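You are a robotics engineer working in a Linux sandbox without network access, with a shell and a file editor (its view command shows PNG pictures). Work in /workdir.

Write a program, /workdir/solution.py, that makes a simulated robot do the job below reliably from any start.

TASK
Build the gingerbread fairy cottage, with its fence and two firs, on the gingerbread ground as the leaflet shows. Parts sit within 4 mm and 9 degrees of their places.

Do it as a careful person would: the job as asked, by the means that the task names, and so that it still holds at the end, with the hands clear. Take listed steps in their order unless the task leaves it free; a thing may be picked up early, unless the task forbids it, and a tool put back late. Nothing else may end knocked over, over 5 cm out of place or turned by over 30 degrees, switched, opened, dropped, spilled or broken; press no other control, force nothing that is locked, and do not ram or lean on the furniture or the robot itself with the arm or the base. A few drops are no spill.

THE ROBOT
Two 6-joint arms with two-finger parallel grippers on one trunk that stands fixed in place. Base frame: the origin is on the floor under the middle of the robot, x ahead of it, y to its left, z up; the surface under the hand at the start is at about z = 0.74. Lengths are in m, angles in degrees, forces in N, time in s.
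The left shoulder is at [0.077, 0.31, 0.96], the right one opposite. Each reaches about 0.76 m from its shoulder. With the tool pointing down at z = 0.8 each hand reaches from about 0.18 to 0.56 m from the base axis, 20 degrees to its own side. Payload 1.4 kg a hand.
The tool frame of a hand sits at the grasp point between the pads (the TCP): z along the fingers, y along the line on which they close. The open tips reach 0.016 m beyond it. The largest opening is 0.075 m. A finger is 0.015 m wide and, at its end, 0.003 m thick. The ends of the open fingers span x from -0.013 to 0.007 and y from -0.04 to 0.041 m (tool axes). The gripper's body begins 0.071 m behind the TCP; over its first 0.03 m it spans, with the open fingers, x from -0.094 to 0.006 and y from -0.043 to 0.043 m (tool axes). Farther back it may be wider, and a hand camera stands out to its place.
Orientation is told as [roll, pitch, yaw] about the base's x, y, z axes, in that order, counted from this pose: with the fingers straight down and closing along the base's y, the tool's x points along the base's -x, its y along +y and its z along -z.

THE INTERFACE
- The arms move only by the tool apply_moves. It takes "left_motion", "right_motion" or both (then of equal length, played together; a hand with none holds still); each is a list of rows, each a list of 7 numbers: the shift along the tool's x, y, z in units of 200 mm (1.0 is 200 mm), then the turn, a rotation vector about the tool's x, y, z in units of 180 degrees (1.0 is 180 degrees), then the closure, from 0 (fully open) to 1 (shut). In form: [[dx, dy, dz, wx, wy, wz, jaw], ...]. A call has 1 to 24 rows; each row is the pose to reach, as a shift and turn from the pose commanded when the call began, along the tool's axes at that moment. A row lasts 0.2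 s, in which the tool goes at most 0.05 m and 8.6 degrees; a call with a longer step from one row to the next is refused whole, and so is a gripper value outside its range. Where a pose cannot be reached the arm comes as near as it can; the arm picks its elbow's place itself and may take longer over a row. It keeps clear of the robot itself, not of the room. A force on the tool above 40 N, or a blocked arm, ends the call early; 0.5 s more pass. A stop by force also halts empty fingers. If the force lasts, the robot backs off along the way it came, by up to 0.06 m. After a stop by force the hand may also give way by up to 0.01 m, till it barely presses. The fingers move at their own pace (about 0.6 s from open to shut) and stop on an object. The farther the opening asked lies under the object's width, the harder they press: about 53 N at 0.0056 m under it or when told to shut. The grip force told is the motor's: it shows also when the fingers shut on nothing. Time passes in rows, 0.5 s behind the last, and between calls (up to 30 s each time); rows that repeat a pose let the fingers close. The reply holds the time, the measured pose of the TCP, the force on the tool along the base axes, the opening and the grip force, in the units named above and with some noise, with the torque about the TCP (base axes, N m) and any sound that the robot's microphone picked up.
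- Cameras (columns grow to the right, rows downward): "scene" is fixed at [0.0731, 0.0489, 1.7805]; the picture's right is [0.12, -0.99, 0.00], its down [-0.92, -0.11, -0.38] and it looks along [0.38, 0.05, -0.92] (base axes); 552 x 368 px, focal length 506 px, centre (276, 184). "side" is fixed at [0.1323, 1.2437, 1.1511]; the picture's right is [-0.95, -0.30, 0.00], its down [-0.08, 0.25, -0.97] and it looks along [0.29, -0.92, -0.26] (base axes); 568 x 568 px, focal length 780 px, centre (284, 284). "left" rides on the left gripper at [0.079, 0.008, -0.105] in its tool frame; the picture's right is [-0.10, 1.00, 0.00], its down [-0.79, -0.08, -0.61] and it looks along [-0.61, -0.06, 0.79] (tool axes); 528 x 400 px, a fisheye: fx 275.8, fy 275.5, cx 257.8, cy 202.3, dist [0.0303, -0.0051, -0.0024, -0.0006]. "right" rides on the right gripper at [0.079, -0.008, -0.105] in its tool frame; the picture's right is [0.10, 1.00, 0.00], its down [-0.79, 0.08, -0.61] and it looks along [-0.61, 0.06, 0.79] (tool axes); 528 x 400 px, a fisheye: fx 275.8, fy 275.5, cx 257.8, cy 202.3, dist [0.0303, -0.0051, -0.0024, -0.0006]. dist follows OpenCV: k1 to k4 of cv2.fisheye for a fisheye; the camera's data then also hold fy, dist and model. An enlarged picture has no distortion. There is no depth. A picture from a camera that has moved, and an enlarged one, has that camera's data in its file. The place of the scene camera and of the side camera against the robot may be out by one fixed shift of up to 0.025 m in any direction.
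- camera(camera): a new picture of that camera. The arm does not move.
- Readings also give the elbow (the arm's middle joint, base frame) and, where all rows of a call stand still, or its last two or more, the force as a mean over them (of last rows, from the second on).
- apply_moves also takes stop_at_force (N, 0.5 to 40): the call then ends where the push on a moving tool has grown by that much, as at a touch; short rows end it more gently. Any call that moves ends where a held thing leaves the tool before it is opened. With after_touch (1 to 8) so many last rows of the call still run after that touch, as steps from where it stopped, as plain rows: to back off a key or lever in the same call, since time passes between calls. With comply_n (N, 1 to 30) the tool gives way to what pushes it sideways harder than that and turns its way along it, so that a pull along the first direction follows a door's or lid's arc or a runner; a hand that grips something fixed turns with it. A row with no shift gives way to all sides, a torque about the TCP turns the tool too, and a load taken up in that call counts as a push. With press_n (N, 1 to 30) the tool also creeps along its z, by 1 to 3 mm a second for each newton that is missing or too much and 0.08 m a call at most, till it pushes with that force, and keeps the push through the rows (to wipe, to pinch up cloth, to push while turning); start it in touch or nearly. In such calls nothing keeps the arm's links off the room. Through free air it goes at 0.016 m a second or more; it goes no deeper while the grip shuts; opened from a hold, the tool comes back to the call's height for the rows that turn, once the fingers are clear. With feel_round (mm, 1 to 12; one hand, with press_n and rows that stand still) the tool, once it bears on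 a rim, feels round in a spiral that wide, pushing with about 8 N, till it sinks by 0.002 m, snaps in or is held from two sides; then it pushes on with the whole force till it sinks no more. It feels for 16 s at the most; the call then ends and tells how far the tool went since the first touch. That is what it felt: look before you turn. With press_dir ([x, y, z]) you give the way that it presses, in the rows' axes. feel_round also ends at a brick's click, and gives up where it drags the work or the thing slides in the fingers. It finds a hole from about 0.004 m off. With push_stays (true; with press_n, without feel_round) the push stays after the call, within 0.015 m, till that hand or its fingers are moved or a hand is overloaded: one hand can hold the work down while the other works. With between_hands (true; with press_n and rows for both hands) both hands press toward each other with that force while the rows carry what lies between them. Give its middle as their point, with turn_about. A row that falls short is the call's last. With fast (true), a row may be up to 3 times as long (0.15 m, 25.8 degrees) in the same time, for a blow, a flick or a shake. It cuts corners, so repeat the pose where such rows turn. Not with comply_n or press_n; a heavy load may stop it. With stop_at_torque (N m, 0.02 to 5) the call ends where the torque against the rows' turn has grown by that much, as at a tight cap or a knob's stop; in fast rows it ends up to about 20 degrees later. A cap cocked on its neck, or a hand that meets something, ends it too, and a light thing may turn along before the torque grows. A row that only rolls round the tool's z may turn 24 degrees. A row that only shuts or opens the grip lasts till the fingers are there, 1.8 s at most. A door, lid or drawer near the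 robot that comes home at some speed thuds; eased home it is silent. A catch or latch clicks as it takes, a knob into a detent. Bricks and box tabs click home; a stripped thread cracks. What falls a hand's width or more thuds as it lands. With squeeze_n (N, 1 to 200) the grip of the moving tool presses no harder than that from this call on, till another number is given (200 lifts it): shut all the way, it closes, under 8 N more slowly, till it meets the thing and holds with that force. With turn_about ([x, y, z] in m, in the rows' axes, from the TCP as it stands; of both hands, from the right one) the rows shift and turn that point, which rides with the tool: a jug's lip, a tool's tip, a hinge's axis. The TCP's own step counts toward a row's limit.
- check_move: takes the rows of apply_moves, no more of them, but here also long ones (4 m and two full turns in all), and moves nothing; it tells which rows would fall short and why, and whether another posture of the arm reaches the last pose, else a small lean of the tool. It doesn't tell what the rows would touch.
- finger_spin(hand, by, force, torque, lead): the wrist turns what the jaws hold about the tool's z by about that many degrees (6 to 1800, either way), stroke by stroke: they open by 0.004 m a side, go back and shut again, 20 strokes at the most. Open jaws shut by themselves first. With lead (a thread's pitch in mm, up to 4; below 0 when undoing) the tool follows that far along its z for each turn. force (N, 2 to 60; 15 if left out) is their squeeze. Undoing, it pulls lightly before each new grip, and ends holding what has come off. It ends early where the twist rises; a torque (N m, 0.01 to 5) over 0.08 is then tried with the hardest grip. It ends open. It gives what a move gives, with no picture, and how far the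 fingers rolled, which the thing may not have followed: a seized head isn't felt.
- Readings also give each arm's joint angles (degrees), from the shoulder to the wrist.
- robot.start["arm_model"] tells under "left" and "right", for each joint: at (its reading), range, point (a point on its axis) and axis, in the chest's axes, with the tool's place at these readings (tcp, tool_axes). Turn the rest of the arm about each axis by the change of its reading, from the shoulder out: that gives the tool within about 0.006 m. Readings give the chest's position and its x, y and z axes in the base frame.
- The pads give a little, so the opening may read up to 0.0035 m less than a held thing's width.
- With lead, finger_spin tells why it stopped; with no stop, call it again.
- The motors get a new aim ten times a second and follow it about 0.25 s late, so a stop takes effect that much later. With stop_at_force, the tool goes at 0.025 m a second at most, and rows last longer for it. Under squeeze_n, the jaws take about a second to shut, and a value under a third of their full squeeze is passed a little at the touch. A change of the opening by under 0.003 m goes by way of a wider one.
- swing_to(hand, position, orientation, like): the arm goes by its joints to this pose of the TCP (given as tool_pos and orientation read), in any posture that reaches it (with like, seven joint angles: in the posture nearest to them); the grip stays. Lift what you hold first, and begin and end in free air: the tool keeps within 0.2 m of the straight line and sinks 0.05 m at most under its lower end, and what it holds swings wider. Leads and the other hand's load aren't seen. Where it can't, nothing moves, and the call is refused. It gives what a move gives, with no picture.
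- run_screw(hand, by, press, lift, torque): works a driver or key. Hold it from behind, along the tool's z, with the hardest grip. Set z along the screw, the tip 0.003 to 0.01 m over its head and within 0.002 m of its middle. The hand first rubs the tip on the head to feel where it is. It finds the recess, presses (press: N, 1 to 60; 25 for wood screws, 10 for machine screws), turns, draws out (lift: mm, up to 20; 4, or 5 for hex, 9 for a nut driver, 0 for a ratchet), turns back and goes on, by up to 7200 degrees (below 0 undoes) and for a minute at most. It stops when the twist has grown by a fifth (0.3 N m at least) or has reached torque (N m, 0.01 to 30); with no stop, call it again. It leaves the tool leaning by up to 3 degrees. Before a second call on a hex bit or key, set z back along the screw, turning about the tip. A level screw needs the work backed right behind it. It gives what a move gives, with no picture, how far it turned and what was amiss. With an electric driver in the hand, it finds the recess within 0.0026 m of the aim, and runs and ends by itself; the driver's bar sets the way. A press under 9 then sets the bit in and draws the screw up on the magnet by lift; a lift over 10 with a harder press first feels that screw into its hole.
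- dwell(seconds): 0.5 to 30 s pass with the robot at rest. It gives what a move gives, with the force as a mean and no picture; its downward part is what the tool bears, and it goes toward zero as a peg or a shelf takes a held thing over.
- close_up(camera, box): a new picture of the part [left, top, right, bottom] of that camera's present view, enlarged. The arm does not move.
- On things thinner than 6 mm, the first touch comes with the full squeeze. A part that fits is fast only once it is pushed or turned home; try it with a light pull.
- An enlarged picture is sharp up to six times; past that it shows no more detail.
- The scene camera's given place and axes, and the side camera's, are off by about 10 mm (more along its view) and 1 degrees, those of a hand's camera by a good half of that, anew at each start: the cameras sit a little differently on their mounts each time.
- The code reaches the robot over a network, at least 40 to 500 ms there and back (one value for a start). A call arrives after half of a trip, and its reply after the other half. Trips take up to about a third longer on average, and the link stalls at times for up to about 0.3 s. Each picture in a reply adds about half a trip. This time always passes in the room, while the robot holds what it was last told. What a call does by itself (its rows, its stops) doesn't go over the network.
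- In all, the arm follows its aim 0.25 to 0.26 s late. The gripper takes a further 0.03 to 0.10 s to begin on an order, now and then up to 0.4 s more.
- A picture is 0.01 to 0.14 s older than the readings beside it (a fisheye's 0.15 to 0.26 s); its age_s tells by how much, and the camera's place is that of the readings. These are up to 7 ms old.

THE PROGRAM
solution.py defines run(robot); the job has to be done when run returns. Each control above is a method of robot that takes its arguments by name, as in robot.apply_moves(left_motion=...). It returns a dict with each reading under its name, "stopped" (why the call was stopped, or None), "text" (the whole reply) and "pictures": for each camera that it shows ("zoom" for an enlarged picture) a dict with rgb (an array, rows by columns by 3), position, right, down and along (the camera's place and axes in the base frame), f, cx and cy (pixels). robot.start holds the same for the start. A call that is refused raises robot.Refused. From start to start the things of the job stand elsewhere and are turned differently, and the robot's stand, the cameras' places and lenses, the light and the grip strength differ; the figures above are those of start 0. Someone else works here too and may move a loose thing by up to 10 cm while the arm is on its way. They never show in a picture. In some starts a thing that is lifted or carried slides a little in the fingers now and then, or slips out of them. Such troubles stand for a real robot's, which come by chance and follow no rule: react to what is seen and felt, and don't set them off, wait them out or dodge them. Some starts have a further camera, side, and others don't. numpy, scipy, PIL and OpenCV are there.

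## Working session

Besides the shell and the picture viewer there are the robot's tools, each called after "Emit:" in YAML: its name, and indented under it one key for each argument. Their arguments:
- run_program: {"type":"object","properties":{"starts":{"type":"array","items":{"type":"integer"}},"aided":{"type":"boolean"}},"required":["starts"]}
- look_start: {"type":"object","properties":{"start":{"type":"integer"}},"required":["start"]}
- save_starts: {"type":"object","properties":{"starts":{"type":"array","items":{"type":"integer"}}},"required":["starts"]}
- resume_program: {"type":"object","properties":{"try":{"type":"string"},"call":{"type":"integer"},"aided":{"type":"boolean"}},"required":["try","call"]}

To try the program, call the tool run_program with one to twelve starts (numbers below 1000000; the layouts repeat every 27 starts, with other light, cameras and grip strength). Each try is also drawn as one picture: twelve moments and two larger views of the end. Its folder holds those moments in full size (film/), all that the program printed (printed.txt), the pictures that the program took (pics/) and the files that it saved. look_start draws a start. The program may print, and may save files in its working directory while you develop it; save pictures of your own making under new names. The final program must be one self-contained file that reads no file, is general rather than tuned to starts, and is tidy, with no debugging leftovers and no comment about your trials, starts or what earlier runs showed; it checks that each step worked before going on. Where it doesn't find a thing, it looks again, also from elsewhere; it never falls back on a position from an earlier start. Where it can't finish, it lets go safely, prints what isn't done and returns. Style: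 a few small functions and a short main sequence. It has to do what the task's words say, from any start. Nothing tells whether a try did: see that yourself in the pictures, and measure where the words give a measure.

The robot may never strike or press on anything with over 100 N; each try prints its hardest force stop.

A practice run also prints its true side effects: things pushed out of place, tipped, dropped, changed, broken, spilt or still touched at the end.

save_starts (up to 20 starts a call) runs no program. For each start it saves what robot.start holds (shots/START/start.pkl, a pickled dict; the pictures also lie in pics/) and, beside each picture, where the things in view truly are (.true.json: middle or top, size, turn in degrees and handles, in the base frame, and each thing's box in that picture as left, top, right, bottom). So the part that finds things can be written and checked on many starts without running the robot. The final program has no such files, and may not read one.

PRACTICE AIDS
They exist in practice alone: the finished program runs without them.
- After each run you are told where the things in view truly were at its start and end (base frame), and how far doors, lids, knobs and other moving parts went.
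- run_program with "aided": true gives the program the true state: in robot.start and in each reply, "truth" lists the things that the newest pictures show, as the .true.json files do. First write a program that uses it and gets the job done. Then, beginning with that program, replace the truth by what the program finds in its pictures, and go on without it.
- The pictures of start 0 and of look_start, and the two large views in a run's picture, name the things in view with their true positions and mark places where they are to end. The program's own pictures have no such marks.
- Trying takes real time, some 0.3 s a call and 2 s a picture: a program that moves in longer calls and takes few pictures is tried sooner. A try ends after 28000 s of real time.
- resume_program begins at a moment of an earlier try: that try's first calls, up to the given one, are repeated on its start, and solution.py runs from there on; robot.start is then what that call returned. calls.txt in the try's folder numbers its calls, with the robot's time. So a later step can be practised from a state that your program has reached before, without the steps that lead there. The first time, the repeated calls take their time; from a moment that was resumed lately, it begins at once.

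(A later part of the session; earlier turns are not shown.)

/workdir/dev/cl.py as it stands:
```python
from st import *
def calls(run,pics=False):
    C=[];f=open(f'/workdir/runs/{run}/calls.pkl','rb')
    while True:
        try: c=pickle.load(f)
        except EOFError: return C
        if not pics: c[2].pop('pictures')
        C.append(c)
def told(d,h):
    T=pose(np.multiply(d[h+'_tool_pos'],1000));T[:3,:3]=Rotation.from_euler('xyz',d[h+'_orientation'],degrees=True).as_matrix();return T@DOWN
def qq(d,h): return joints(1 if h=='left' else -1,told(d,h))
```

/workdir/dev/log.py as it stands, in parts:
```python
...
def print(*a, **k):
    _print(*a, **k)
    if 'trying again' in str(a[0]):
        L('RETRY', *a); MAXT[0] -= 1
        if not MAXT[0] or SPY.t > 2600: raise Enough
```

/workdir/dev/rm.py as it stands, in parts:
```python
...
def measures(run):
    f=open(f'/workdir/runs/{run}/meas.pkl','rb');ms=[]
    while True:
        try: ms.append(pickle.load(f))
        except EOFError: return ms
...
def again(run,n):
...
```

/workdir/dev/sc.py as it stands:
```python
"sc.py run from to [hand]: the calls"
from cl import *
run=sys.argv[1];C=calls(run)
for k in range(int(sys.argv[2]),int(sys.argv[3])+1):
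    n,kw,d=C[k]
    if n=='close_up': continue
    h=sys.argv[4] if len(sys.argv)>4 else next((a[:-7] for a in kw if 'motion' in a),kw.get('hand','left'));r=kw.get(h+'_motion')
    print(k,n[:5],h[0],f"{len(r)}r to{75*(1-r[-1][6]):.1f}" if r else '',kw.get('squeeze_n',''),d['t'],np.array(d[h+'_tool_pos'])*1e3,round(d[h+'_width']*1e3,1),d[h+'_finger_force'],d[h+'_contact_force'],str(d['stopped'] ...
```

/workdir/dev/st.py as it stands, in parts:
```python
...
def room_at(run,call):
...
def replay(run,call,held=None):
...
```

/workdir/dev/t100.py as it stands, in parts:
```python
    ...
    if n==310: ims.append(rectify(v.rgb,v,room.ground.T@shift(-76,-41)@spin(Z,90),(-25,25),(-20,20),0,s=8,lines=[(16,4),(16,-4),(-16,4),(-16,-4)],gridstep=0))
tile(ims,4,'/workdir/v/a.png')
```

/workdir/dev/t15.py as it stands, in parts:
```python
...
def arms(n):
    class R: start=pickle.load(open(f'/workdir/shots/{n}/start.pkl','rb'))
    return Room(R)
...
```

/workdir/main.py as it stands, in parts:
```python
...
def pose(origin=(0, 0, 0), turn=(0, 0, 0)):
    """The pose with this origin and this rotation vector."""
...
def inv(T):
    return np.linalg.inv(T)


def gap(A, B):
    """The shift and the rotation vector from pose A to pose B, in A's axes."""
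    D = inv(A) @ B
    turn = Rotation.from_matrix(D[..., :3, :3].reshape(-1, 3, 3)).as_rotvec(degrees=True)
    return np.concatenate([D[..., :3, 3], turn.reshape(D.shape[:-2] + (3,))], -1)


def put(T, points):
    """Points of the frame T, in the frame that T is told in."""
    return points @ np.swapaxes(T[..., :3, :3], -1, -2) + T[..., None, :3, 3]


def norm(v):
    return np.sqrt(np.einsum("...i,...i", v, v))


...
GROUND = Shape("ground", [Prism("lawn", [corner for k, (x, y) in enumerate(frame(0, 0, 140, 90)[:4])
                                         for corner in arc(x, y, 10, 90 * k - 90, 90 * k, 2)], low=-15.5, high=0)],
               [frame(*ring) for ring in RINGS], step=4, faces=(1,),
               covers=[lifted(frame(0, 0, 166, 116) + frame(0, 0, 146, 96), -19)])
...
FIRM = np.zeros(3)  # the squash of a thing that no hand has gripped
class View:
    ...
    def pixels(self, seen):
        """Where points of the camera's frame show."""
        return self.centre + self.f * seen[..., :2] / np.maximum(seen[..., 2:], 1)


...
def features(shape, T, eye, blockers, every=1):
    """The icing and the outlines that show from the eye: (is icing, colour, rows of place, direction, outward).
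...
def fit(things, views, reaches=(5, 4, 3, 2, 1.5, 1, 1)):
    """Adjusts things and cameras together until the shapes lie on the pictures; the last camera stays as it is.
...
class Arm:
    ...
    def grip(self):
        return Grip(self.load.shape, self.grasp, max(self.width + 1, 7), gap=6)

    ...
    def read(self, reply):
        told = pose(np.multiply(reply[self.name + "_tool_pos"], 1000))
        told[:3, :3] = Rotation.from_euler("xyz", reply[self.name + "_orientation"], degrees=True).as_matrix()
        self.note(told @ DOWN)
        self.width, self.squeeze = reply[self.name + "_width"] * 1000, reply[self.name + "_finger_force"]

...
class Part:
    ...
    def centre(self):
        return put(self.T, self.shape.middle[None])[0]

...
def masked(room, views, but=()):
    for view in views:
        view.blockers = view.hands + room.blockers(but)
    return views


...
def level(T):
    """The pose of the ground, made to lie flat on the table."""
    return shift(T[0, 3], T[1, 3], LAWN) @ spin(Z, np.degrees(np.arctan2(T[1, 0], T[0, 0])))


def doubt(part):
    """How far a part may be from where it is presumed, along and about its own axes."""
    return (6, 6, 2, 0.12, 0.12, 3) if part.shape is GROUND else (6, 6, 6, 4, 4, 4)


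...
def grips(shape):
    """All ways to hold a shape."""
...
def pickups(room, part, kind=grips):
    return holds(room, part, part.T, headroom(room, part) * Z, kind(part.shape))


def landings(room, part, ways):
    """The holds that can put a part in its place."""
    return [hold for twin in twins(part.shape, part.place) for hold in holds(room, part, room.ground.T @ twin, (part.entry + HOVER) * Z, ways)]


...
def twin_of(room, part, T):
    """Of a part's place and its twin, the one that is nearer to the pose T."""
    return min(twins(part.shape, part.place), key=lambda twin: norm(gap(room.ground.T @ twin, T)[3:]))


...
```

```bash
cd /workdir; cat dev/rm.py; cat src/30_vision.py
```

```text
"replays a logged measure"
from cl import *
def measures(run):
    f=open(f'/workdir/runs/{run}/meas.pkl','rb');ms=[]
    while True:
        try: ms.append(pickle.load(f))
        except EOFError: return ms
def pics(run,ns):
    f=open(f'/workdir/runs/{run}/calls.pkl','rb');out={}
    for n in range(max(ns)+1):
        c=pickle.load(f)
        if n in ns: out[n]=pic(c)
    return out
def again(run,n):
    m=[m for m in measures(run) if m['n']==n][0];room=replay(run,n);P=pics(run,[v[0] for v in m['views']])
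    parts=[]
    for name,T,sq in zip(m['names'],m['before'],m['squash']):
        p=room.ground if name=='ground' else min((p for p in room.parts if p.shape.name==name),key=lambda p:norm(p.T[:3,3]-T[:3,3])+1000*p.built);p.T=T;p.squash=sq;parts.append(p)
    views=[]
    for call,T,rng,bl in m['views']:
        v=View(P[call],T,parts[0].centre,[(hand(s),H) for s,H in bl if not isinstance(s,str)],DENTED,min(room.arms,key=lambda a:norm((bl[a.side<0][1]@a.mount-T)[:3,3])).cast);v.rgb=P[call]['rgb'];views.append(v)
    return room,parts,views
# ---------------------------------------------------------------- measuring in pictures

# log(red / green) and log(green / blue) of each material under neutral light, and how far they may stray
COLOURS = dict(ginger=(0.42, 0.42, 0.16), red=(0.73, 0.16, 0.22), fir=(-0.25, 0.49, 0.14), lawn=(-0.07, 0.52, 0.14),
               cocoa=(0.33, 0.18, 0.12), wafer=(0.2, 0.47, 0.11))
DENTED = dict(COLOURS, red=(0.64, 0.19, 0.24), fir=(-0.17, 0.44, 0.18))  # the same once fingers have left their mark
FIRM = np.zeros(3)  # the squash of a thing that no hand has gripped


class View:
    """An undistorted picture with the pose of its camera, and the hands and other things that may hide something."""

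    def __init__(self, picture, T, target, hands=(), colours=COLOURS, cast=(0, 0)):
        self.T, self.f, self.centre = T, float(picture["f"]), np.float32([picture["cx"], picture["cy"]])
        self.range, self.colours = norm(target - T[:3, 3]), colours
        self.hands = self.blockers = list(hands)
        rgb = cv2.GaussianBlur(np.float32(picture["rgb"]), (0, 0), 0.8)
        red, green, blue = cv2.split(np.log(rgb + 3))
        self.layers = cv2.merge([red - green - float(cast[0]), green - blue - float(cast[1]), green / 2, np.log(rgb[..., 2] + 30)])

    def pixels(self, seen):
        """Where points of the camera's frame show."""
        return self.centre + self.f * seen[..., :2] / np.maximum(seen[..., 2:], 1)


def sample(image, pixels):
    pixels = np.float32(pixels)
    return cv2.remap(image, pixels[..., 0], pixels[..., 1], cv2.INTER_LINEAR)


def likeness(layers, colour):
    """From 0 to 1, how well a colour matches a material."""
    *wanted, leeway = colour
    return 1 / (1 + (norm(layers[..., :2] - np.float32(wanted)) / leeway) ** 4)


def in_sight(eye, points, blockers):
    """Which points no blocker hides. A blocker is a shape with its pose."""
    free = np.ones(len(points), bool)
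    for shape, T in blockers:
        local = put(inv(T), np.r_[points, [eye]])
        start, way, length = local[:-1], unit(local[-1] - local[:-1]), norm(local[-1] - local[:-1]) - 35
        nearest = np.einsum("ni,ni->n", shape.middle - start, way)
        near = np.nonzero(free & (norm(start + nearest[:, None] * way - shape.middle) < shape.radius))[0]
        steps = (nearest[near, None] + np.arange(-shape.radius, shape.radius, 5)).clip(3, length[near, None])
        free[near] = shape.distance(start[near, None] + steps[..., None] * way[near, None]).min(1) > -1
    return free


def features(shape, T, eye, blockers, every=1):
    """The icing and the outlines that show from the eye: (is icing, colour, rows of place, direction, outward).

    Left out are outlines with icing in front of them, and a foot that may stand in a rack.
    """
    local = put(inv(T), eye[None])[0]
    facing = np.einsum("ni,ni->n", shape.icing[:, 2], unit(local - shape.icing[:, 0]))
    groups = [(True, shape.prisms[0].colour, shape.icing[facing > 0.2][::every])]
    beads = shape.icing[facing > -0.02, 0][::every] - local
    for prism, edges in zip(shape.prisms, shape.edges):
        outline = edges[np.einsum("nki,ni->nk", edges[:, 2:], local - edges[:, 0]).prod(1) < 0][::every]
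        rays = outline[:, 0] - local
        depth = unit(rays) @ beads.T
        outline = outline[~np.any((norm(beads) ** 2 - depth ** 2 < 2 ** 2) & (depth < norm(rays)[:, None]), 1)]
        groups.append((False, prism.colour, np.concatenate([outline[:, :2], outline[:, 2:].sum(1, keepdims=True)], 1)))
    points = put(T, np.concatenate([rows[:, 0] for _, _, rows in groups]))
    standing = put(T, shape.cloud)[:, 2].max() > LAWN + 25
    free = in_sight(eye, points, blockers) & (points[:, 2] > (RACK + 1) * standing)
    shares = np.split(free, np.cumsum([len(rows) for _, _, rows in groups]))
    return [(icing, colour, rows[share]) for (icing, colour, rows), share in zip(groups, shares) if share.any()]


def insight(shape, T, eye, blockers, target, radius):
    """What a picture of a ball of space would tell from the eye about a pose, as an information matrix."""
    total, (local, middle) = np.zeros((6, 6)), put(inv(T), np.array([eye, target]))
    for icing, _, rows in features(shape, T, eye, blockers, every=4):
        rows = rows[norm(np.cross(unit(rows[:, 0] - local), middle - local)) < radius]
        across = unit(np.cross(rows[:, 1], local - rows[:, 0]))
        J = np.c_[across, np.cross(rows[:, 0] - shape.middle, across) / shape.radius]
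        total += J.T @ J * (1 if icing else 0.4)
    return total * 300 / norm(local - shape.middle)


def trace(view, seen, icing, colour, rows, reach):
    """Seeks each feature across its line, up to reach from where the pose seen from the camera puts it.

    Gives rows of the place on the shape, the line's normal in the picture and the pixel found,
    and how many features lie in the picture at all.
    """
    place = put(seen, rows[:, 0])
    pixel, ahead, outward = (view.pixels(place + step) for step in
                             (0, rows[:, 1] @ seen[:3, :3].T, rows[:, 2] @ seen[:3, :3].T))
    normal = unit(ahead - pixel) @ np.array([[0, 1], [-1, 0]])
    normal *= np.where(np.einsum("ni,ni->n", normal, outward - pixel) < 0, -1, 1)[:, None]
    shown = np.all((pixel > 4) & (pixel < np.array(view.layers.shape[1::-1]) - 5), 1)
    if not shown.any():
        return np.zeros((0, 7)), 0
    rows, pixel, normal = rows[shown], pixel[shown], normal[shown]
    step = max(0.25 * view.f / np.median(place[:, 2]), 0.4)  # pixels for a quarter of a mm
    span = 8 if icing else 5
    count = round(4 * reach) + span
    offsets = np.arange(-count, count + 1) * step
    profile = sample(view.layers, pixel[:, None] + offsets[:, None] * normal[:, None])
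    match = likeness(profile, view.colours[colour])
    before, here, after = np.s_[:, :-2 * span], np.s_[:, span:-span], np.s_[:, 2 * span:]
    if icing:
        bright = gaussian_filter1d(profile[..., 3], 2, axis=1)
        gate = (bright[here] - np.maximum(bright[before], bright[after])) * np.maximum(match[before], match[after]) / 0.3
        strength = bright[here]
    else:
        strength = norm(gaussian_filter1d(profile[..., :3], 1.5, axis=1, order=1))[here]
        gate = match[before] - match[after] / (1 + (norm(profile[before] - profile[after]) / 0.45) ** 4)
    peak = (strength[:, 1:-1] >= strength[:, :-2]) & (strength[:, 1:-1] > strength[:, 2:]) & (gate[:, 1:-1] > 0.3)
    offsets = offsets[span:-span]
    merit = peak * np.minimum(gate[:, 1:-1], 1) * (2 - np.abs(offsets[1:-1]) / offsets[-1])
    found = np.nonzero(peak.any(1))[0]
    best = merit[found].argmax(1) + 1
    a, b, c = (strength[found, best + k] for k in (-1, 0, 1))
    offset = offsets[best] + step * 0.5 * (a - c) / (a - 2 * b + c)
    return np.c_[rows[found, 0], normal[found], pixel[found] + offset[:, None] * normal[found]], len(rows)


def misses(view, seen, traced):
    """By how many mm the traced features miss, and how that changes with the thing's pose and size and the camera's pose."""
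    place, normal = put(seen, traced[:, :3]), traced[:, 3:5]
    miss = np.einsum("ni,ni->n", view.pixels(place) - traced[:, 5:], normal) * place[:, 2] / view.f
    slope = np.c_[normal, -np.einsum("ni,ni->n", normal, place[:, :2]) / place[:, 2]]
    own, point = slope @ unit(seen[:3, :3].T).T, traced[:, :3] * norm(seen[:3, :3].T)
    return miss, np.c_[own, np.radians(np.cross(point, own)), own * point, -slope, -np.radians(np.cross(place, slope))]


def fit(things, views, reaches=(5, 4, 3, 2, 1.5, 1, 1)):
    """Adjusts things and cameras together until the shapes lie on the pictures; the last camera stays as it is.

    things: for each its shape, its presumed pose, how far that may be off (six numbers, own axes)
    and by what share it may be squashed along each axis. Each picture's blur may shift all outlines a little.
    Gives the poses, and for each thing and view the share of its features that agree.
    """
    shapes, count = [thing[0] for thing in things], len(things)
    poses = presumed = np.array([thing[1] for thing in things] + [view.T for view in views])
    doubts = np.full((len(poses), 9), 1e-4)
    doubts[:count] += [np.r_[off, squash] for _, _, off, squash in things]
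    extra = usual = -0.5 * doubts[:, 6:]  # the strain of a thing, the blur of a picture
    doubts[count:-1, :6], doubts[count:, 6] = (1.5, 1.5, 1.5, 0.3, 0.3, 0.3), 0.2
    groups = [(k, count + j, group) for k, shape in enumerate(shapes) for j, view in enumerate(views)
              for group in features(shape, poses[k], view.T[:3, 3], [*zip(shapes, poses), *view.blockers])]

    def seen(k, j):
        return views[j - count], inv(poses[j]) @ poses[k] * np.exp([*extra[k], 0])

    for reach in reaches:
        traces = [(k, j, not group[0], *trace(*seen(k, j), *group, reach)) for k, j, group in groups]
        for _ in range(3):
            H, g = np.diag(doubts.ravel() ** -2), (np.c_[gap(presumed, poses), extra - usual] / doubts ** 2).ravel()
            agree, shown = np.zeros((count, len(views))), np.full((count, len(views)), 20.0)
            for k, j, outline, traced, number in traces:
                miss, J = misses(*seen(k, j), traced)
                miss, J = miss + outline * extra[j, 0], np.c_[J, np.full(len(J), outline)]
                at, weighted = np.r_[9 * k:9 * k + 9, 9 * j:9 * j + 7], J.T * (2 / (1 + (miss / (0.35 * reach)) ** 2) ** 2)
                H[np.ix_(at, at)] += weighted @ J
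                g[at] += weighted @ miss
                agree[k, j - count] += np.sum(np.abs(miss) < 0.6)
                shown[k, j - count] += number
            change = -np.linalg.solve(H, g).reshape(-1, 9)
            poses, extra = poses @ nudge(change[:, :6]), extra + change[:, 6:]
    return poses[:count], agree / shown


# ---------------------------------------------------------------- seeking in pictures

def unexplained(view):
    """A mask of the pixels that no blocker covers."""
    mask = np.ones(view.layers.shape[:2], np.uint8)
    for shape, T in view.blockers:
        for cover in shape.covers:
            seen = put(inv(view.T) @ T, cover)
            if seen[:, 2].min() > 20:
                cv2.fillPoly(mask, [np.int32(view.pixels(seen))], 0)
    return cv2.erode(mask, np.ones((3, 3), np.uint8))


def hints(view, shape):
    """Maps of a picture for a shape's probes (its material, its second material, icing), and its pixels to the mm."""
    scale = view.f / view.range
    kernel = np.ones((2 * round(2 * scale) + 3,) * 2, np.uint8)
    lines = cv2.morphologyEx(view.layers[..., 3], cv2.MORPH_TOPHAT, kernel)
    maps = [likeness(view.layers, view.colours[prism.colour]) for prism in (shape.prisms[0], shape.prisms[-1])]
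    maps[0] = cv2.morphologyEx(maps[0], cv2.MORPH_CLOSE, kernel)
    maps.append((lines / 0.35).clip(0, 1) * maps[0])
    return cv2.merge(maps) * unexplained(view)[..., None], scale


def guesses(view, shape, rests, count=30000):
    """Poses that put a point of the shape on a pixel of its colour; rests are its poses but for place and heading."""
    rows, columns = np.nonzero(hints(view, shape)[0][..., 0] > 0.6)
    if len(rows) < 30:
        return np.zeros((0, 4, 4))
    rays = lifted((np.c_[columns, rows] - view.centre)[RANDOM.integers(len(rows), size=count)] / view.f, 1) @ view.T[:3, :3].T
    poses = spin(Z, RANDOM.uniform(0, 360, count)) @ RANDOM.choice(rests, count)
    points = put(poses, RANDOM.choice(shape.probes[shape.probes[:, 3] > 0, :3], (count, 1)))[:, 0]
    poses[:, :3, 3] += view.T[:3, 3] + rays * (points[:, 2:] - view.T[2, 3]) / np.minimum(rays[:, 2:], -0.1) - points
    return poses


def rating(shape, poses, views, maps, every):
    """How well the shape's probes, in each of the poses, match the pictures."""
    points, weights = shape.probes[::every, :3], shape.probes[::every, 3:] * every
    total = np.zeros(len(poses))
    for view, image in zip(views, maps):
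        for first in range(0, len(poses), 2000):
            seen = np.float32(inv(view.T) @ poses[first:first + 2000])
            seen[np.einsum("ni,ni->n", seen[:, :3, 2], seen[:, :3, 3]) > 0, :, 2] *= -1  # the face towards the camera
            found = sample(image, view.pixels(put(seen, points)))
            total[first:first + 2000] += found.reshape(len(seen), -1) @ weights.ravel()
    return total / len(views)


def seek(shape, poses, spread, views):
    """The best few poses that can be bred from the given ones, varied by spread along their own axes."""
    sharp = [hints(view, shape) for view in views]
    for blur, rounds in (3, ((7, 1500, 0), (2, 200, 1), (2, 100, 0.6))), (1, ((1, 60, 0.5), (1, 30, 0.3), (1, 6, 0.15))):
        maps = [cv2.GaussianBlur(image, (0, 0), blur * scale) for image, scale in sharp]
        for every, keep, scale in rounds:
            if scale:
                changes = nudge(RANDOM.normal(size=(1500 // len(poses) + 1, len(poses), 6)) * spread * scale)
                poses = np.r_[poses, (poses @ changes).reshape(-1, 4, 4)]
            poses = poses[np.argsort(-rating(shape, poses, views, maps, every))]
            cells = np.round(put(poses, shape.middle[None])[:, 0] / 12)
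            _, firsts = np.unique(cells, axis=0, return_index=True)
            poses = poses[np.union1d(np.sort(firsts)[:keep // 2], np.arange(min(keep // 2, len(poses))))]
    return poses, rating(shape, poses, views, maps, 1)
```

```bash
cd /workdir/dev; cat > t111.py <<'E'
"t111.py run n: overlay of a measure, from the nominal place"
from rm import *
run=sys.argv[1];out=[]
for n in map(int,sys.argv[2:]):
    room,parts,views=again(run,n)
    part=parts[0];T0=room.ground.T@twin_of(room,part,part.T)
    views=masked(room,views,but=parts)
    for name,T in (('before',part.T),('place',T0)):
        fitted,ag=fit([(p.shape,t,doubt(p),p.squash) for p,t in zip(parts,[T,level(room.ground.T)])],views)
        print(n,name,np.array2string(ag,precision=2).replace('\n',''),gap(fitted[1]@inv(room.ground.T)@T0@pose(part.shape.middle),fitted[0]@pose(part.shape.middle)))
    for v in views:
        im=cv2.resize(v.rgb,None,fx=1,fy=1).copy()
        g,_=fit([(GROUND,fitted[1],(6,6,6,2,2,3),FIRM)],[v])
        T=g[0]@inv(fitted[1])@fitted[0]
        for icing,c,rows in features(part.shape,T,v.T[:3,3],v.blockers):
            for x,y in v.pixels(put(inv(v.T)@T,rows[:,0])): cv2.circle(im,(int(x),int(y)),1,(255,0,0) if icing else (0,0,255),-1)
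        c=v.pixels(put(inv(v.T),part.centre[None]))[0];r=v.f*62/norm(part.centre-v.T[:3,3])
        out.append(cv2.resize(cv2.getRectSubPix(im,(int(2*r),int(2*r)),tuple(map(float,c))),(400,400),interpolation=cv2.INTER_CUBIC))
while len(out)%4: out.append(out[0]*0)
cv2.imwrite('/workdir/v/a.png',np.vstack([np.hstack(out[k:k+4]) for k in range(0,len(out),4)])[...,::-1])
E
python3 t111.py 050_start73 846 856
```

```text
846 before [[0.25 0.15 0.1  0.43] [0.59 0.49 0.57 0.52]] [ 0.5 -3.4  1.2  2.8 -0.2 -1. ]
846 place [[0.26 0.14 0.11 0.44] [0.58 0.49 0.57 0.53]] [ 0.5 -3.4  1.3  2.8 -0.2 -1. ]
856 before [[0.07 0.14 0.08 0.38] [0.26 0.49 0.61 0.55]] [ 0.5 -5.7  2.2  1.8  0.4 -0. ]
856 place [[0.34 0.26 0.09 0.36] [0.67 0.49 0.19 0.56]] [ 0.6 -3.3  0.5  0.6 -0.1 -0.6]
```

View /workdir/v/a.png

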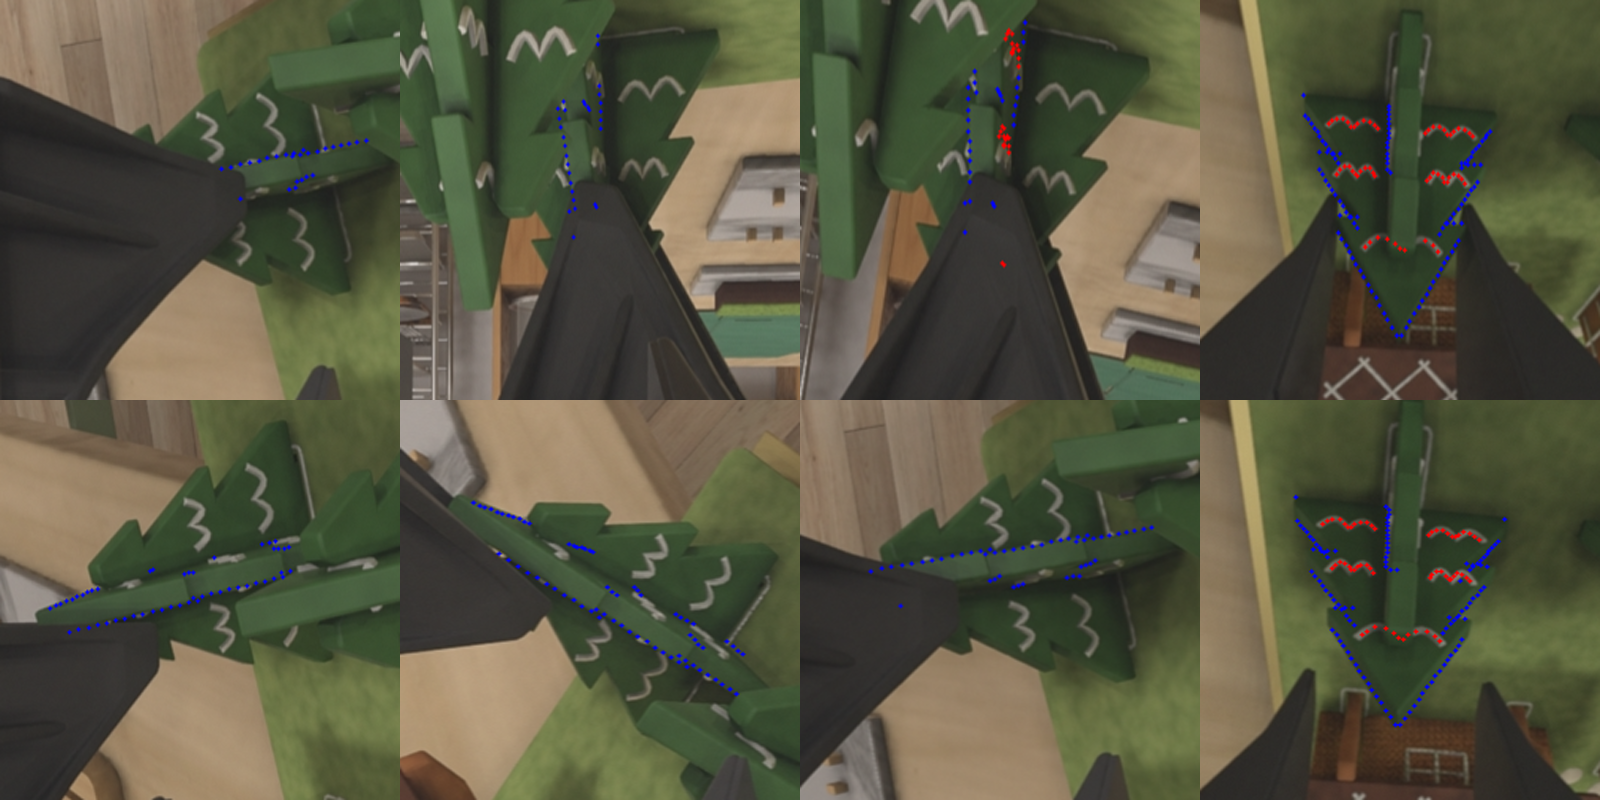

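```bash
cd /workdir; cat runs/050_start24/printed.txt | cut -c1-120; grep -E "pull|towed|plan|RETRY|STATE built|clasp" runs/050_start24/log.txt | sed 's/cpu *[0-9]* //; s/  */ /g; s/\[ /[/g' | awk '$1>=480' | cut -c1-150; cat dev/t103.py
```

```text
the roof is no longer where it was; trying again
the left arm was stopped: stopped in row 2 (left hand): the force on the tool passed its limit at 40 N (the readings are
the left arm was stopped: stopped in row 2 (left hand): the force on the tool passed its limit at 40 N (the readings are
the left arm was stopped: stopped in row 2 (left hand): the force on the tool passed its limit at 40 N (the readings are
the fingers missed the pointed fir half; trying again
Stopped because the pointed fir half could not be put in. Not built in: pointed fir half
end t=1908 calls=931 cpu=320 built=12 
 489 936 STATE built roof
 495 950 plan ridge roll left w13 tips [0. -4. -0.] z [0. -1. -0.] cost 2.4;
 502 968 clasp 12 -> 10.0 5.4
 518 990 STATE built ridge roll
 520 994 plan forked fir half right w38 tips [0. 70.1 1.3] z [-0. -0.64 -0.77] cost 5.0;
 527 1009 clasp 38 -> 38.2 4.8
 545 1036 STATE built forked fir half
 545 1036 pull [113.7 0. 0. ] [341.3 119.2] 102
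 565 1093 RETRY the left arm was stopped: stopped in row 2 (left hand): the force on the tool passed its limit at 40 N (the readings are from after th
 567 1095 pull [113. 0. 0.] [342. 120.3] 102
 584 1136 RETRY the left arm was stopped: stopped in row 2 (left hand): the force on the tool passed its limit at 40 N (the readings are from after th
 586 1138 pull [113.9 0. 0. ] [341.1 119.2] 102
 601 1172 RETRY the left arm was stopped: stopped in row 2 (left hand): the force on the tool passed its limit at 40 N (the readings are from after th
 604 1180 pull [115.6 0. 0. ] [339.4 119.7] 102
 626 1223 towed ground [123.6 0. 0. ] [460.6 118.8 749.9] [array([0.2, 0.5, 0.1, -0.4, 0.2, 0.1]), array([0.7, -0.4, 1. , -1. , 0.6, 0.6])]
 628 1227 pull [0. 0. 0.] [446.4 111.1] 94
 630 1237 plan forked fir half right w38 tips [-0. 70.1 -1.3] z [0. -0.64 0.77] cost 4.9;
 638 1256 clasp 38 -> 37.8 4.9
 707 1374 STATE built forked fir half
 707 1374 pull [0. 0. 0.] [446.6 112.2] 94
 713 1391 plan pointed fir half right w7 tips [-3.8 65.2 0. ] z [-0.41 -0.91 0. ] cost 48.5; left w56 tips [-0. 32.1 -1.3] z [0. -0.64 0.77] cost 8.4;
 713 1391 plan pointed fir half right w7 tips [-3.8 65.2 0. ] z [-0.41 -0.91 0. ] cost 48.4; left w56 tips [-0. 32.1 -1.3] z [0. -0.64 0.77] cost 8.3;
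 713 1391 plan pointed fir half left w38 tips [0. 49. 0.] z [0. -1. -0.] cost 1.0;
 734 1438 clasp 7 -> 6.4 8.5
 752 1474 clasp 56 -> 62.0 0.0
 756 1479 RETRY the fingers missed the pointed fir half; trying again
 758 1483 plan pointed fir half 
 758 1483 plan pointed fir half 
 758 1483 plan pointed fir half left w38 tips [0. 49.3 -1.8] z [0. -0.99 -0.16] cost 1.0;
 778 1520 plan pointed fir half left w56 tips [-0. 31. -2.5] z [-0. -0. -1.] cost 51.4; right w7 tips [-2.4 58.6 0. ] z [0.14 -0.99 0. ] cost 44.3; le
 778 1520 plan pointed fir half left w56 tips [-0. 31. -2.5] z [-0. -0. -1.] cost 49.8; right w7 tips [3.3 52.8 0. ] z [-0.28 -0.96 0. ] cost 42.7; le
 778 1520 plan pointed fir half left w38 tips [0. 49.3 -1.8] z [0. -0.99 -0.16] cost 1.0;
 787 1546 clasp 56 -> 55.3 6.0
 798 1569 plan pointed fir half 
 798 1569 plan pointed fir half right w56 tips [0. 31.3 -1. ] z [0. 0.28 -0.96] cost 44.4; left w7 tips [16.4 25.6 0. ] z [-0.14 -0.99 0. ] cost 35.6;
 798 1569 plan pointed fir half left w38 tips [0. 49.3 -1.8] z [0. -0.99 -0.16] cost 1.0;
 800 1575 plan pointed fir half right w56 tips [0. 31.3 -1. ] z [0. 0.28 -0.96] cost 44.4; left w7 tips [16.4 25.6 0. ] z [-0.14 -0.99 0. ] cost 35.6;
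 800 1575 plan pointed fir half 
 800 1575 plan pointed fir half left w38 tips [0. 49.3 -1.8] z [0. -0.99 -0.16] cost 0.8;
 810 1605 clasp 38 -> 38.1 5.0
 821 1627 plan pointed fir half left w38 tips [0. 57.3 0.5] z [-0. -0.53 -0.85] cost 4.4;
 829 1651 clasp 38 -> 37.5 6.3
 857 1703 plan pointed fir half left w38 tips [0. 49.3 -1.8] z [0. -0.99 -0.16] cost 1.4;
 864 1719 clasp 38 -> 38.1 5.4
 887 1762 STATE built pointed fir half
 887 1762 pull [0. 0. 0.] [445. 113.7] 94
 893 1783 plan pointed fir half 
 893 1783 pull [0. 0. 0.] [444.9 113.9] 94
 897 1796 plan pointed fir half 
 897 1796 pull [0. 0. 0.] [447.4 112.5] 94
 901 1808 plan pointed fir half 
 901 1808 pull [0. 0. 0.] [448. 110.] 94
 905 1819 plan pointed fir half 
 905 1819 pull [0. 0. 0.] [447.4 112. ] 94
 909 1832 plan pointed fir half 
 909 1832 pull [0. 0. 0.] [448.6 111.3] 94
 913 1845 plan pointed fir half 
 913 1845 pull [0. 0. 0.] [447. 106.5] 94
 917 1857 plan pointed fir half 
 917 1857 pull [0. 0. 0.] [447.7 111.8] 94
 921 1870 plan pointed fir half 
 921 1870 pull [0. 0. 0.] [446.2 111.2] 94
 925 1882 plan pointed fir half 
 925 1882 pull [0. 0. 0.] [448.2 111.8] 94
 929 1895 plan pointed fir half 
 929 1895 pull [0. 0. 0.] [449. 110.4] 94
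from st import *
import sys,time
room=room_at(sys.argv[1],int(sys.argv[2]))
G=room.ground.T;print(G[:2,3],np.degrees(np.arctan2(G[1,0],G[0,0])),room.table,room.boards.min(0)[:2],room.boards.max(0)[:2])
print([(p.shape.name[:5],p.centre[:2].round().tolist()) for p in room.parts if not p.built])
part=next(p for p in room.parts if not p.built)
al=list(M.allowed_pulls(room));A={tuple((G[:2,3]+p[:2]).round()):c for p,c in al}
xs=sorted({k[0] for k in A}|{335,355,375,395,415,435,455});ys=G[1,3].round()+np.arange(-160,161,20)
print('     ',*[f'{y:5.0f}' for y in ys])
for x in xs:
    c=M.rehearse(room,part,[pose((x-G[0,3],y-G[1,3],0))@G for y in ys])
    print(f'{x:5.0f}',*[f"{v:4.0f}{'*' if (x,y) in A else ' '}" for v,y in zip(c,ys)])
for x in xs[::2]: print(x,[len(M.holds(room,part,pose((x-G[0,3],y-G[1,3],0))@G@part.place,23*Z,M.grips(part.shape))) for y in ys]) if len(sys.argv)>3 and not room.parts.clear() else 0
```

```bash
cd /workdir/dev; python3 t103.py 050_start24 887; cat > t112.py <<'E'
from st import *
room=room_at(sys.argv[1],int(sys.argv[2]))
part=next(p for p in room.parts if not p.built)
print(part.centre,part.T[:3,2],(room.ground.T@part.place)[:3,3],(room.ground.T@part.place)[:3,2],room.leaflet[:,0].min())
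def show(hs): print(len(hs),collections.Counter((h.arm.name,round(h.grip.width),bool(h.grip.by_neck)) for h in hs),min([h.cost for h in hs],default=0))
show(M.pickups(room,part));show(M.landings(room,part,M.grips(part.shape)))
room.leaflet=room.leaflet[:0];show(M.landings(room,part,M.grips(part.shape)))
room.parts=[];show(M.landings(room,part,M.grips(part.shape)))
E
python3 t112.py 050_start24 887; ls ../runs/050_start24/film
```

```text
[445.  113.7] 93.65119555938905 (array([ 218.4, -255.8]), array([587.1, 630.9])) [ 218.4 -207. ] [342.1 630.9]
[('point', [566.0, -218.0])]
        -46   -26    -6    14    34    54    74    94   114   134   154   174   194   214   234   254   274
  335    7     7     7     7     7     7     7    44    44    44*   44*   44    44    44    44    44    44 
  355    7     7     7     7     7     7    44    44    44    44*   44*   44    44    44    44    44    44 
  375    7     7     7     7     7    44    44    44    44    44*   44*   44    44    44    44    44    44 
  395    7     7     7     7     7    44    44    44    44*   44*   44*   44    44    44    44    44    44 
  415    7     7     7     7    44    44    44    44    44*   44*   44*   44    44    44    44    44    44 
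  435    7     7     7    44    44    44    44    44    44    44*   44*   44    44    44    44    44    44 
  455    7     7    44    44    44    44    44    44    44    44*   44*   44    44    44    44    44    44 
[ 566.1 -218.   790.6] [1.  0.1 0. ] [387.1 205.2 757.9] [-0.1  1.  -0. ] 610.1173722309659
16 Counter({('right', 7, False): 11, ('right', 38, True): 5}) 0.3847077902562174
40 Counter({('left', 38, True): 32, ('left', 38, False): 4, ('left', 7, False): 2, ('left', 56, True): 2}) 0.7163871748557127
40 Counter({('left', 38, True): 32, ('left', 38, False): 4, ('left', 7, False): 2, ('left', 56, True): 2}) 0.7163871748557127
109 Counter({('left', 7, False): 55, ('left', 38, True): 38, ('left', 38, False): 4, ('right', 38, True): 4, ('right', 7, False): 2, ('right', 38, False): 2, ('left', 56, True): 2, ('right', 56, True): 2}) 0.416740678622409
00_0s.png
01_51s.png
02_103s.png
03_190s.png
04_298s.png
05_462s.png
06_642s.png
07_835s.png
08_1028s.png
09_1279s.png
10_1575s.png
11_1908s.png
```

View /workdir/runs/050_start24/film.png

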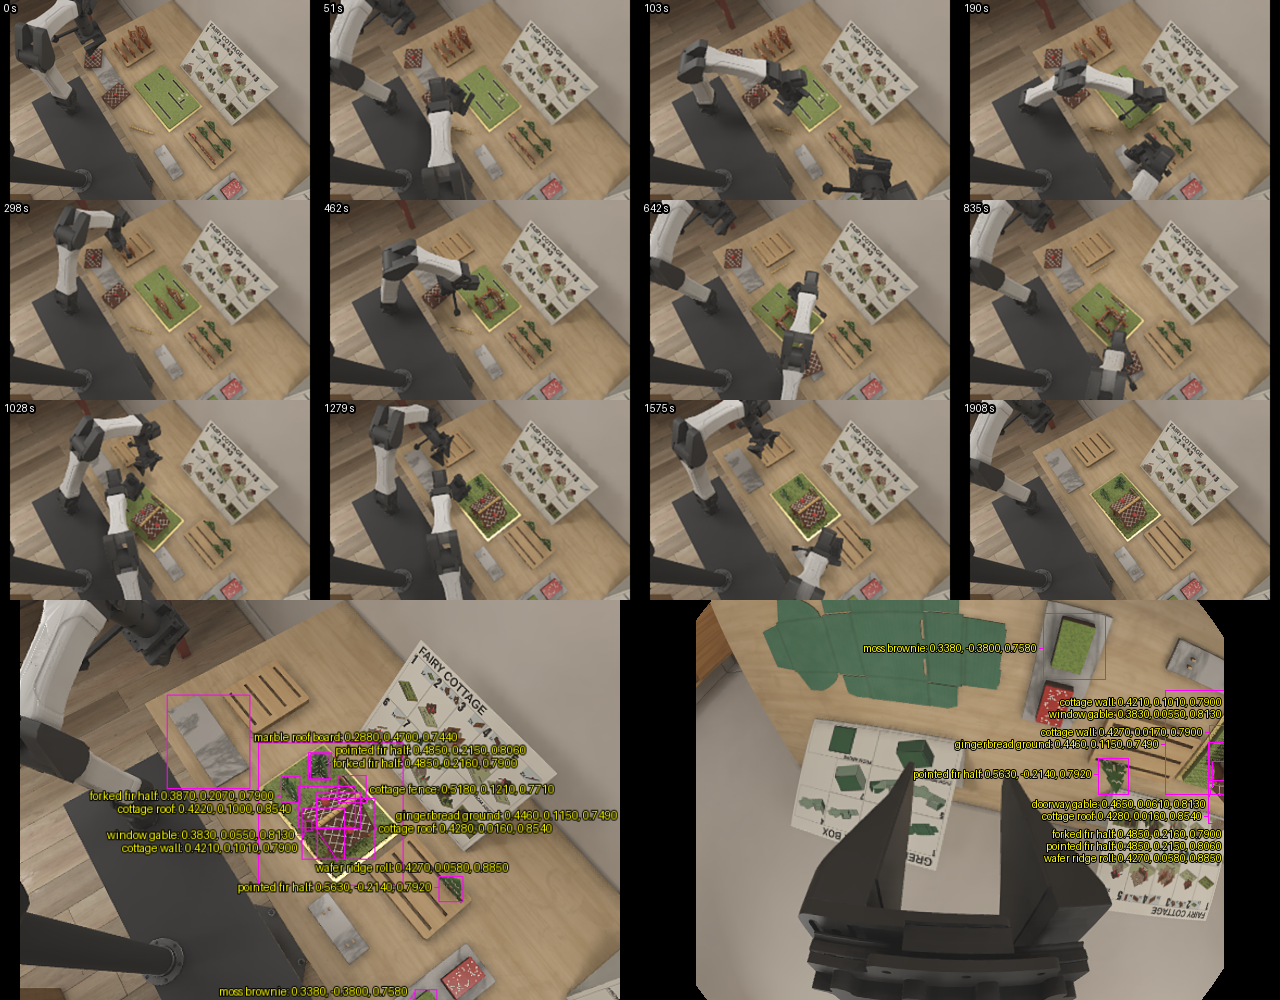

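```bash
cd /workdir; ./lg 050_start24 "STATE surveyed" 130 | awk '$1>=545 && $1<=628' | grep -E "stroke|pull|measure" ; cd dev; python3 sc.py 050_start24 555 563 left | cut -c1-90;  python3 sc.py 050_start24 612 626 left | cut -c1-90; grep -n "^TABLE" ../src/*.py; cat > t113.py <<'E'
from cl import *
run=sys.argv[1]
for n in map(int,sys.argv[3:]):
    room=replay(run,n);arm=room.arms[sys.argv[2]=='right']
    from rm import measures
    G=[m for m in measures(run) if m['n']<=n and m['ok'] and m['names'][-1]=='ground'][-1]['after'][-1]
    L=inv(G)@arm.T;print(n,'tips',put(L,np.array([[0,39,16],[0,-39,16]])).ravel(),'z',arm.T[:3,2].round(2).tolist(),'y',arm.T[:3,1].round(2).tolist(),arm.q)
E
python3 t113.py 050_start24 left 556 576 595 613
```

```text
 545 1036 measure True [544, 545] forked fir half [0.46 0.71] moved [1.3 0.2 -0.9 1.9 -0.2 0.] ground [0.76 0.34] moved [-1 -1.9 0
 545 1036 pull [113.7 0 0.] [341.3 119.2] 102
 548 1055 measure True [548] ground [0.75] moved [0.4 2.7 3.5 0 0 0.1]
 552 1069 measure True [548, 552] ground [0.72 0.66] moved [0.4 0.7 -4.5 0 0 -0.3]
 555 1074 stroke passed -7.8 sq 75.0/0 tool [-6.7 6.3 -7.8 -0.6 -0.8 -0.3] F [-2.0, 1.8, 16.5]
 556 1078 stroke passed -7.7 sq 75.0/0 tool [-5.7 5.2 -7.7 -0.8 -0.9 0.1] F [-1.8, 2.5, 17.8]
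 557 1081 stroke passed -0.1 sq 75.0/0 tool [3 -0.8 -0.1 -0.4 0.3 0.3] F [-0.8, 0.6, 11.0]
 558 1084 stroke passed 0.5 sq 75.0/0 tool [1.8 -0.5 0.5 0.2 0.1 -0.1] F [-0.4, 1.7, 4.5]
 567 1095 measure True [567] ground [0.78] moved [0.3 -1.5 -1.7 -0.1 0.1 0.1]
 567 1095 pull [113 0 0.] [342 120.3] 102
 569 1108 measure True [569] ground [0.83] moved [0.4 0.5 -0.4 0 -0.1 0.]
 571 1112 measure True [569, 571] ground [0.83 0.6] moved [-0.1 2.5 0.1 0.1 0 -0.]
 574 1118 stroke passed -9.2 sq 74.7/0 tool [-3 5.6 -9.2 -0.7 0.4 -0.3] F [-3.2, 1.5, 21.0]
 575 1120 stroke passed -9.0 sq 74.7/0 tool [-3.6 5.3 -9 -0.5 -0.5 0.5] F [-3.8, 2.3, 21.3]
 576 1124 stroke passed -8.9 sq 75.2/0 tool [-3.2 3.1 -8.9 -0.7 -0.9 0.] F [-1.4, 1.4, 19.1]
 577 1127 stroke passed -1.2 sq 75.0/0 tool [3.5 -1.8 -1.2 -0.1 0.1 -0.1] F [-0.8, 1.4, 2.7]
 586 1138 measure True [586] ground [0.84] moved [-1.1 1.8 -0.5 -0.1 -0.1 -0.1]
 586 1138 pull [113.9 0 0.] [341.1 119.2] 102
 588 1153 measure True [588] ground [0.75] moved [-1.4 0.3 -0.6 0.1 0.1 -0.2]
 590 1156 measure True [588, 590] ground [0.75 0.62] moved [2.2 2.2 0 0 0 0.1]
 593 1162 stroke passed 0.2 sq 74.8/0 tool [1.4 0.4 0.2 -0.3 0.3 -0.1] F [0.1, 1.2, 1.9]
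 604 1180 measure True [604] ground [0.8] moved [-0.7 3.4 2.6 0 0 0.2]
 604 1180 pull [115.6 0 0.] [339.4 119.7] 102
 606 1193 measure True [606] ground [0.82] moved [-1.6 0.6 -0.8 0 0.1 -0.1]
 609 1202 measure True [606, 609] ground [0.8 0.58] moved [0.4 -0.2 -1.7 0 0 -0.1]
 612 1208 stroke passed -1.3 sq 75.1/0 tool [0.6 -0.1 -1.3 -0.1 0.3 0.] F [-2.1, 0.3, 4.4]
 628 1227 measure True [628] ground [0.68] moved [-4.7 15.4 -0.8 0 0 -7.1]
 628 1227 pull [0 0 0.] [446.4 111.1] 94
555 apply l 12r to75.0  1074.5 [312.1 201.9 782.7] 75.0 0.0 [-2.0, 1.8, 16.5]  
556 apply l 12r to75.0  1077.5 [310.9 202.6 782.2] 75.0 0.0 [-1.8, 2.5, 17.8]  
557 apply l 12r to75.0  1080.6 [305.1 207.8 771.8] 75.0 0.1 [-0.8, 0.6, 11.0]  
558 apply l 12r to75.0  1083.6 [305.7 206.6 771.6] 75.0 0.0 [-0.4, 1.7, 4.5]  
559 apply l 2r to75.0  1084.7 [307.1 207.3 771. ] 74.7 0.2 [-4.8, 0.7, 8.1]  
560 apply l 2r to75.0  1085.8 [309.3 207.2 772. ] 74.7 0.1 [-7.9, 0.1, 11.9]  
561 apply l 2r to75.0  1086.8 [307.2 207.5 773.8] 74.8 0.0 [-0.8, 0.2, 1.5] stopped in row
562 dwell l   1089.5 [308.7 207.4 773.7] 74.8 0.1 [-1.0, -0.3, 1.5]  
563 swing l   1090.3 [308.4 207.1 773.8] 74.8 0.1 [0.0, 0.3, 0.4]  
612 apply l 12r to75.0  1207.5 [306.7 210.1 770.3] 75.1 0.1 [-2.1, 0.3, 4.4]  
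613 apply l 2r to75.0  1208.5 [307.7 211.1 769.2] 75.1 0.0 [-3.9, 1.0, 5.2]  
614 apply l 2r to75.0  1209.6 [310.6 211.1 769.6] 75.1 0.1 [-8.4, 0.6, 9.3]  
615 apply l 2r to75.0  1210.7 [312.9 211.5 771.4] 75.1 0.0 [-9.5, -1.2, 17.7]  
616 apply l 2r to75.0  1211.8 [331.6 213.  770.8] 75.1 0.0 [-11.2, -0.6, 16.8]  
617 apply l 2r to75.0  1212.8 [347.1 213.4 770. ] 75.1 0.1 [-11.2, -0.6, 18.2]  
618 apply l 2r to75.0  1214.0 [369.  210.6 768.5] 75.1 0.3 [-10.4, 1.9, 17.2]  
619 apply l 2r to75.0  1215.0 [378.6 210.1 768.4] 75.1 0.3 [-11.8, 0.6, 16.5]  
620 apply l 2r to75.0  1216.1 [393.2 209.7 768.5] 75.1 0.1 [-10.3, 1.2, 16.9]  
621 apply l 2r to75.0  1217.1 [405.2 209.4 768.8] 75.1 0.3 [-9.9, 1.9, 13.8]  
622 apply l 2r to75.0  1218.2 [419.  209.3 768.8] 75.1 0.4 [-8.7, -0.1, 18.9]  
623 apply l 2r to75.0  1219.2 [420.  209.4 768.2] 75.1 0.0 [-18.0, 0.9, 17.5]  
624 apply l 2r to75.0  1220.3 [426.7 209.2 768.8] 75.1 0.3 [-9.9, 0.0, 13.5]  
625 apply l 3r to75.0  1221.6 [424.3 209.  769.1] 75.0 0.0 [-0.8, -0.1, 1.1]  
626 apply l 4r to75.0  1223.0 [417.9 216.2 796.8] 75.1 0.2 [1.3, -0.7, -1.5]  
../src/10_geometry.py:19:TABLE, RACKED, RACK, LAWN = 740.0, 746.0, 758.0, 762.0  # heights: table, foot of a racked plate, a rack, the ground
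556 tips [ 82.4 -30.5  13.5  79.   46.4   0.6] z [0.22, -0.23, -0.95] y [0.96, 0.24, 0.16] [ 25.4  10.7 144.3   8.5  85.5 -48.3]
576 tips [100.1 -28.2  13.5  96.7  48.7   0.8] z [0.22, -0.23, -0.95] y [0.96, 0.24, 0.16] [ 21.9   9.2 146.9   7.8  84.4 -51.5]
595 tips [73.2 22.4  2.  70.2 99.9 -6.2] z [0.16, -0.2, -0.97] y [0.97, 0.24, 0.1] [ 34.8   9.9 148.7   7.9  87.4 -39.1]
613 tips [ 92.8 -27.2   2.1  89.5  50.1  -8. ] z [0.18, -0.21, -0.96] y [0.96, 0.24, 0.13] [ 24.   14.1 143.8   8.3  85.2 -49.7]
```

```bash
cd /workdir; python3 - <<'E'
exec(open('dev/ed.py').read())
import inspect
print(open('dev/ed.py').read())
E
grep -E "pull|towed|plan|RETRY|STATE built|clasp|seated ro" runs/050_start73/log.txt | sed 's/cpu *[0-9]* //; s/  */ /g; s/\[ /[/g' | awk '$1<=600' | cut -c1-110 | uniq -f2; ls dev/exp*.py | tail -3
```

```text
def sub(f,a,b):
    s=open(f).read();assert s.count(a)==1,(f,a,s.count(a));open(f,'w').write(s.replace(a,b))
def between(f,a,b,new):
    s=open(f).read();i=s.index(a);j=s.index(b,i+1) if b else len(s);open(f,'w').write(s[:i]+new+s[j:])

 88 152 pull [-152.5 40. 0. ] [523.3 87.2] -178
 118 216 RETRY the left arm was stopped: stopped in row 2 (left hand): the arm was blocked (hand on something 
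 120 219 pull [-18.1 20. 0. ] [388.9 118.7] -176
 136 257 towed ground [-23.5 25.9 0. ] [377.6 135. 753.2] [array([0.1, 0.1, 0.5, -0.3, -0.1, 0.2]), array([0.6
 138 261 pull [0. 0. 0.] [381.7 128.9] -178
 140 281 plan doorway gable left w31 tips [-62.5 61.5 4.8] z [0. -0.89 0.45] cost 1.0;
 147 296 clasp 31 -> 30.2 7.5
 166 325 STATE built doorway gable
 168 331 plan window gable left w31 tips [-62.5 62.5 4.9] z [0. -0.81 0.59] cost 1.7;
 176 349 clasp 31 -> 29.8 8.6
 196 380 STATE built window gable
 207 402 plan wall left w7 tips [-0.8 43.3 0. ] z [0.28 -0.96 0. ] cost 6.8;
 214 417 clasp 7 -> 6.2 19.1
 236 452 STATE built wall
 246 466 plan wall left w7 tips [-0.8 43.3 0. ] z [0.28 -0.96 0. ] cost 6.7;
 253 481 clasp 7 -> 5.5 8.5
 287 542 STATE built wall
 289 545 plan fence right w7 tips [-10.8 23.7 0. ] z [0.53 -0.85 0. ] cost 7.2;
 297 566 clasp 7 -> 6.1 7.8
 319 604 STATE built fence
 321 609 plan door 
 321 609 plan door right w30 tips [0. 30.1 3.4] z [0. -0.95 0.31] cost 0.7;
 321 609 plan door left w7 tips [-6. 32.5 0. ] z [0. -1. 0.] cost 6.1;
 321 609 plan door right w30 tips [0. 31.5 4.8] z [0. -0.89 0.45] cost 1.1;
 321 609 plan door left w7 tips [-6. 32.5 0. ] z [0. -1. 0.] cost 6.1;
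 323 615 plan door right w30 tips [0. 31.5 4.8] z [0. -0.89 0.45] cost 1.0;
 331 634 clasp 30 -> 28.7 4.6
 358 677 plan door left w7 tips [-6. 32.5 0. ] z [0. -1. 0.] cost 6.2;
 365 694 clasp 7 -> 6.1 8.6
 389 733 STATE built door
 389 733 pull [-10.3 20. 0. ] [381. 125.7] -178
 405 773 towed ground [-13.9 27.1 0. ] [376.5 145. 753.1] [array([-0.1, 0.3, 0.1, -0.1, -0. , -0.1]), array([0
 407 778 pull [74.9 -80. 0. ] [375.9 135.3] 179
 426 815 towed ground [80.4 -85.8 0. ] [456.4 49.9 753.8] [array([0.1, 0.2, 0.5, -0.5, 0.1, 0.3]), array([0.6,
 428 819 pull [0. 0. 0.] [449.6 65.5] -176
 448 864 plan roof 
 448 864 pull [-76.4 60. 0. ] [447.2 65.5] -176
 467 906 towed ground [-82.7 64.9 0. ] [369.5 126.4 754.7] [array([-0. , 0.7, -0.1, -0.1, 0.2, 0.1]), array([0
 471 914 pull [-33.5 40. 0. ] [404.3 79.2] -163
 489 953 towed ground [-38.6 46.1 0. ] [366.8 123. 753.8] [array([-0.3, 0.5, 0.4, -0.3, -0. , -0.2]), array([0
 491 958 pull [-20.9 -20. 0. ] [391.7 124.9] -168
 507 996 towed ground [-26.7 -25.5 0. ] [370.7 85.6 754.1] [array([0.3, 0.4, 0.1, 0. , 0.2, 0.1]), array([0.6,
 511 1006 pull [0. 0. 0.] [375. 114.6] -167
 515 1027 plan roof left w18 tips [-0.7 0.4 10.1] z [-0.57 0.33 -0.75] cost 3.9;
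 521 1039 clasp 18 -> 16.5 8.6
 530 1053 seated roof True [-0.3 0.1 0.3 0.6 -0.4 -0.8]
 536 1059 seated roof True [-0.1 0.4 0.6 0.1 -0.4 -0.2]
 536 1059 STATE built roof
 548 1080 seated roof True [0.6 0.2 0.3 0.1 -0.1 -0.4]
 550 1086 plan roof left w18 tips [-0. 0. 5.5] z [-0. 0. -1.] cost 0.7;
 557 1102 clasp 18 -> 17.0 9.0
 566 1116 seated roof True [-1.2 -1.6 2. -0.2 -0. 0.2]
 572 1122 seated roof True [-1.1 -1.8 0.4 -0.4 0.1 0.3]
 572 1122 STATE built roof
 576 1132 seated roof True [-0.8 -2. 0.3 -0.2 0.2 0.3]
 578 1135 plan ridge roll right w13 tips [0. -1. -0.6] z [0. -0.87 -0.5 ] cost 3.9;
 586 1152 clasp 12 -> 10.6 3.9
dev/exp6.py
dev/exp7.py
dev/exp8.py
```

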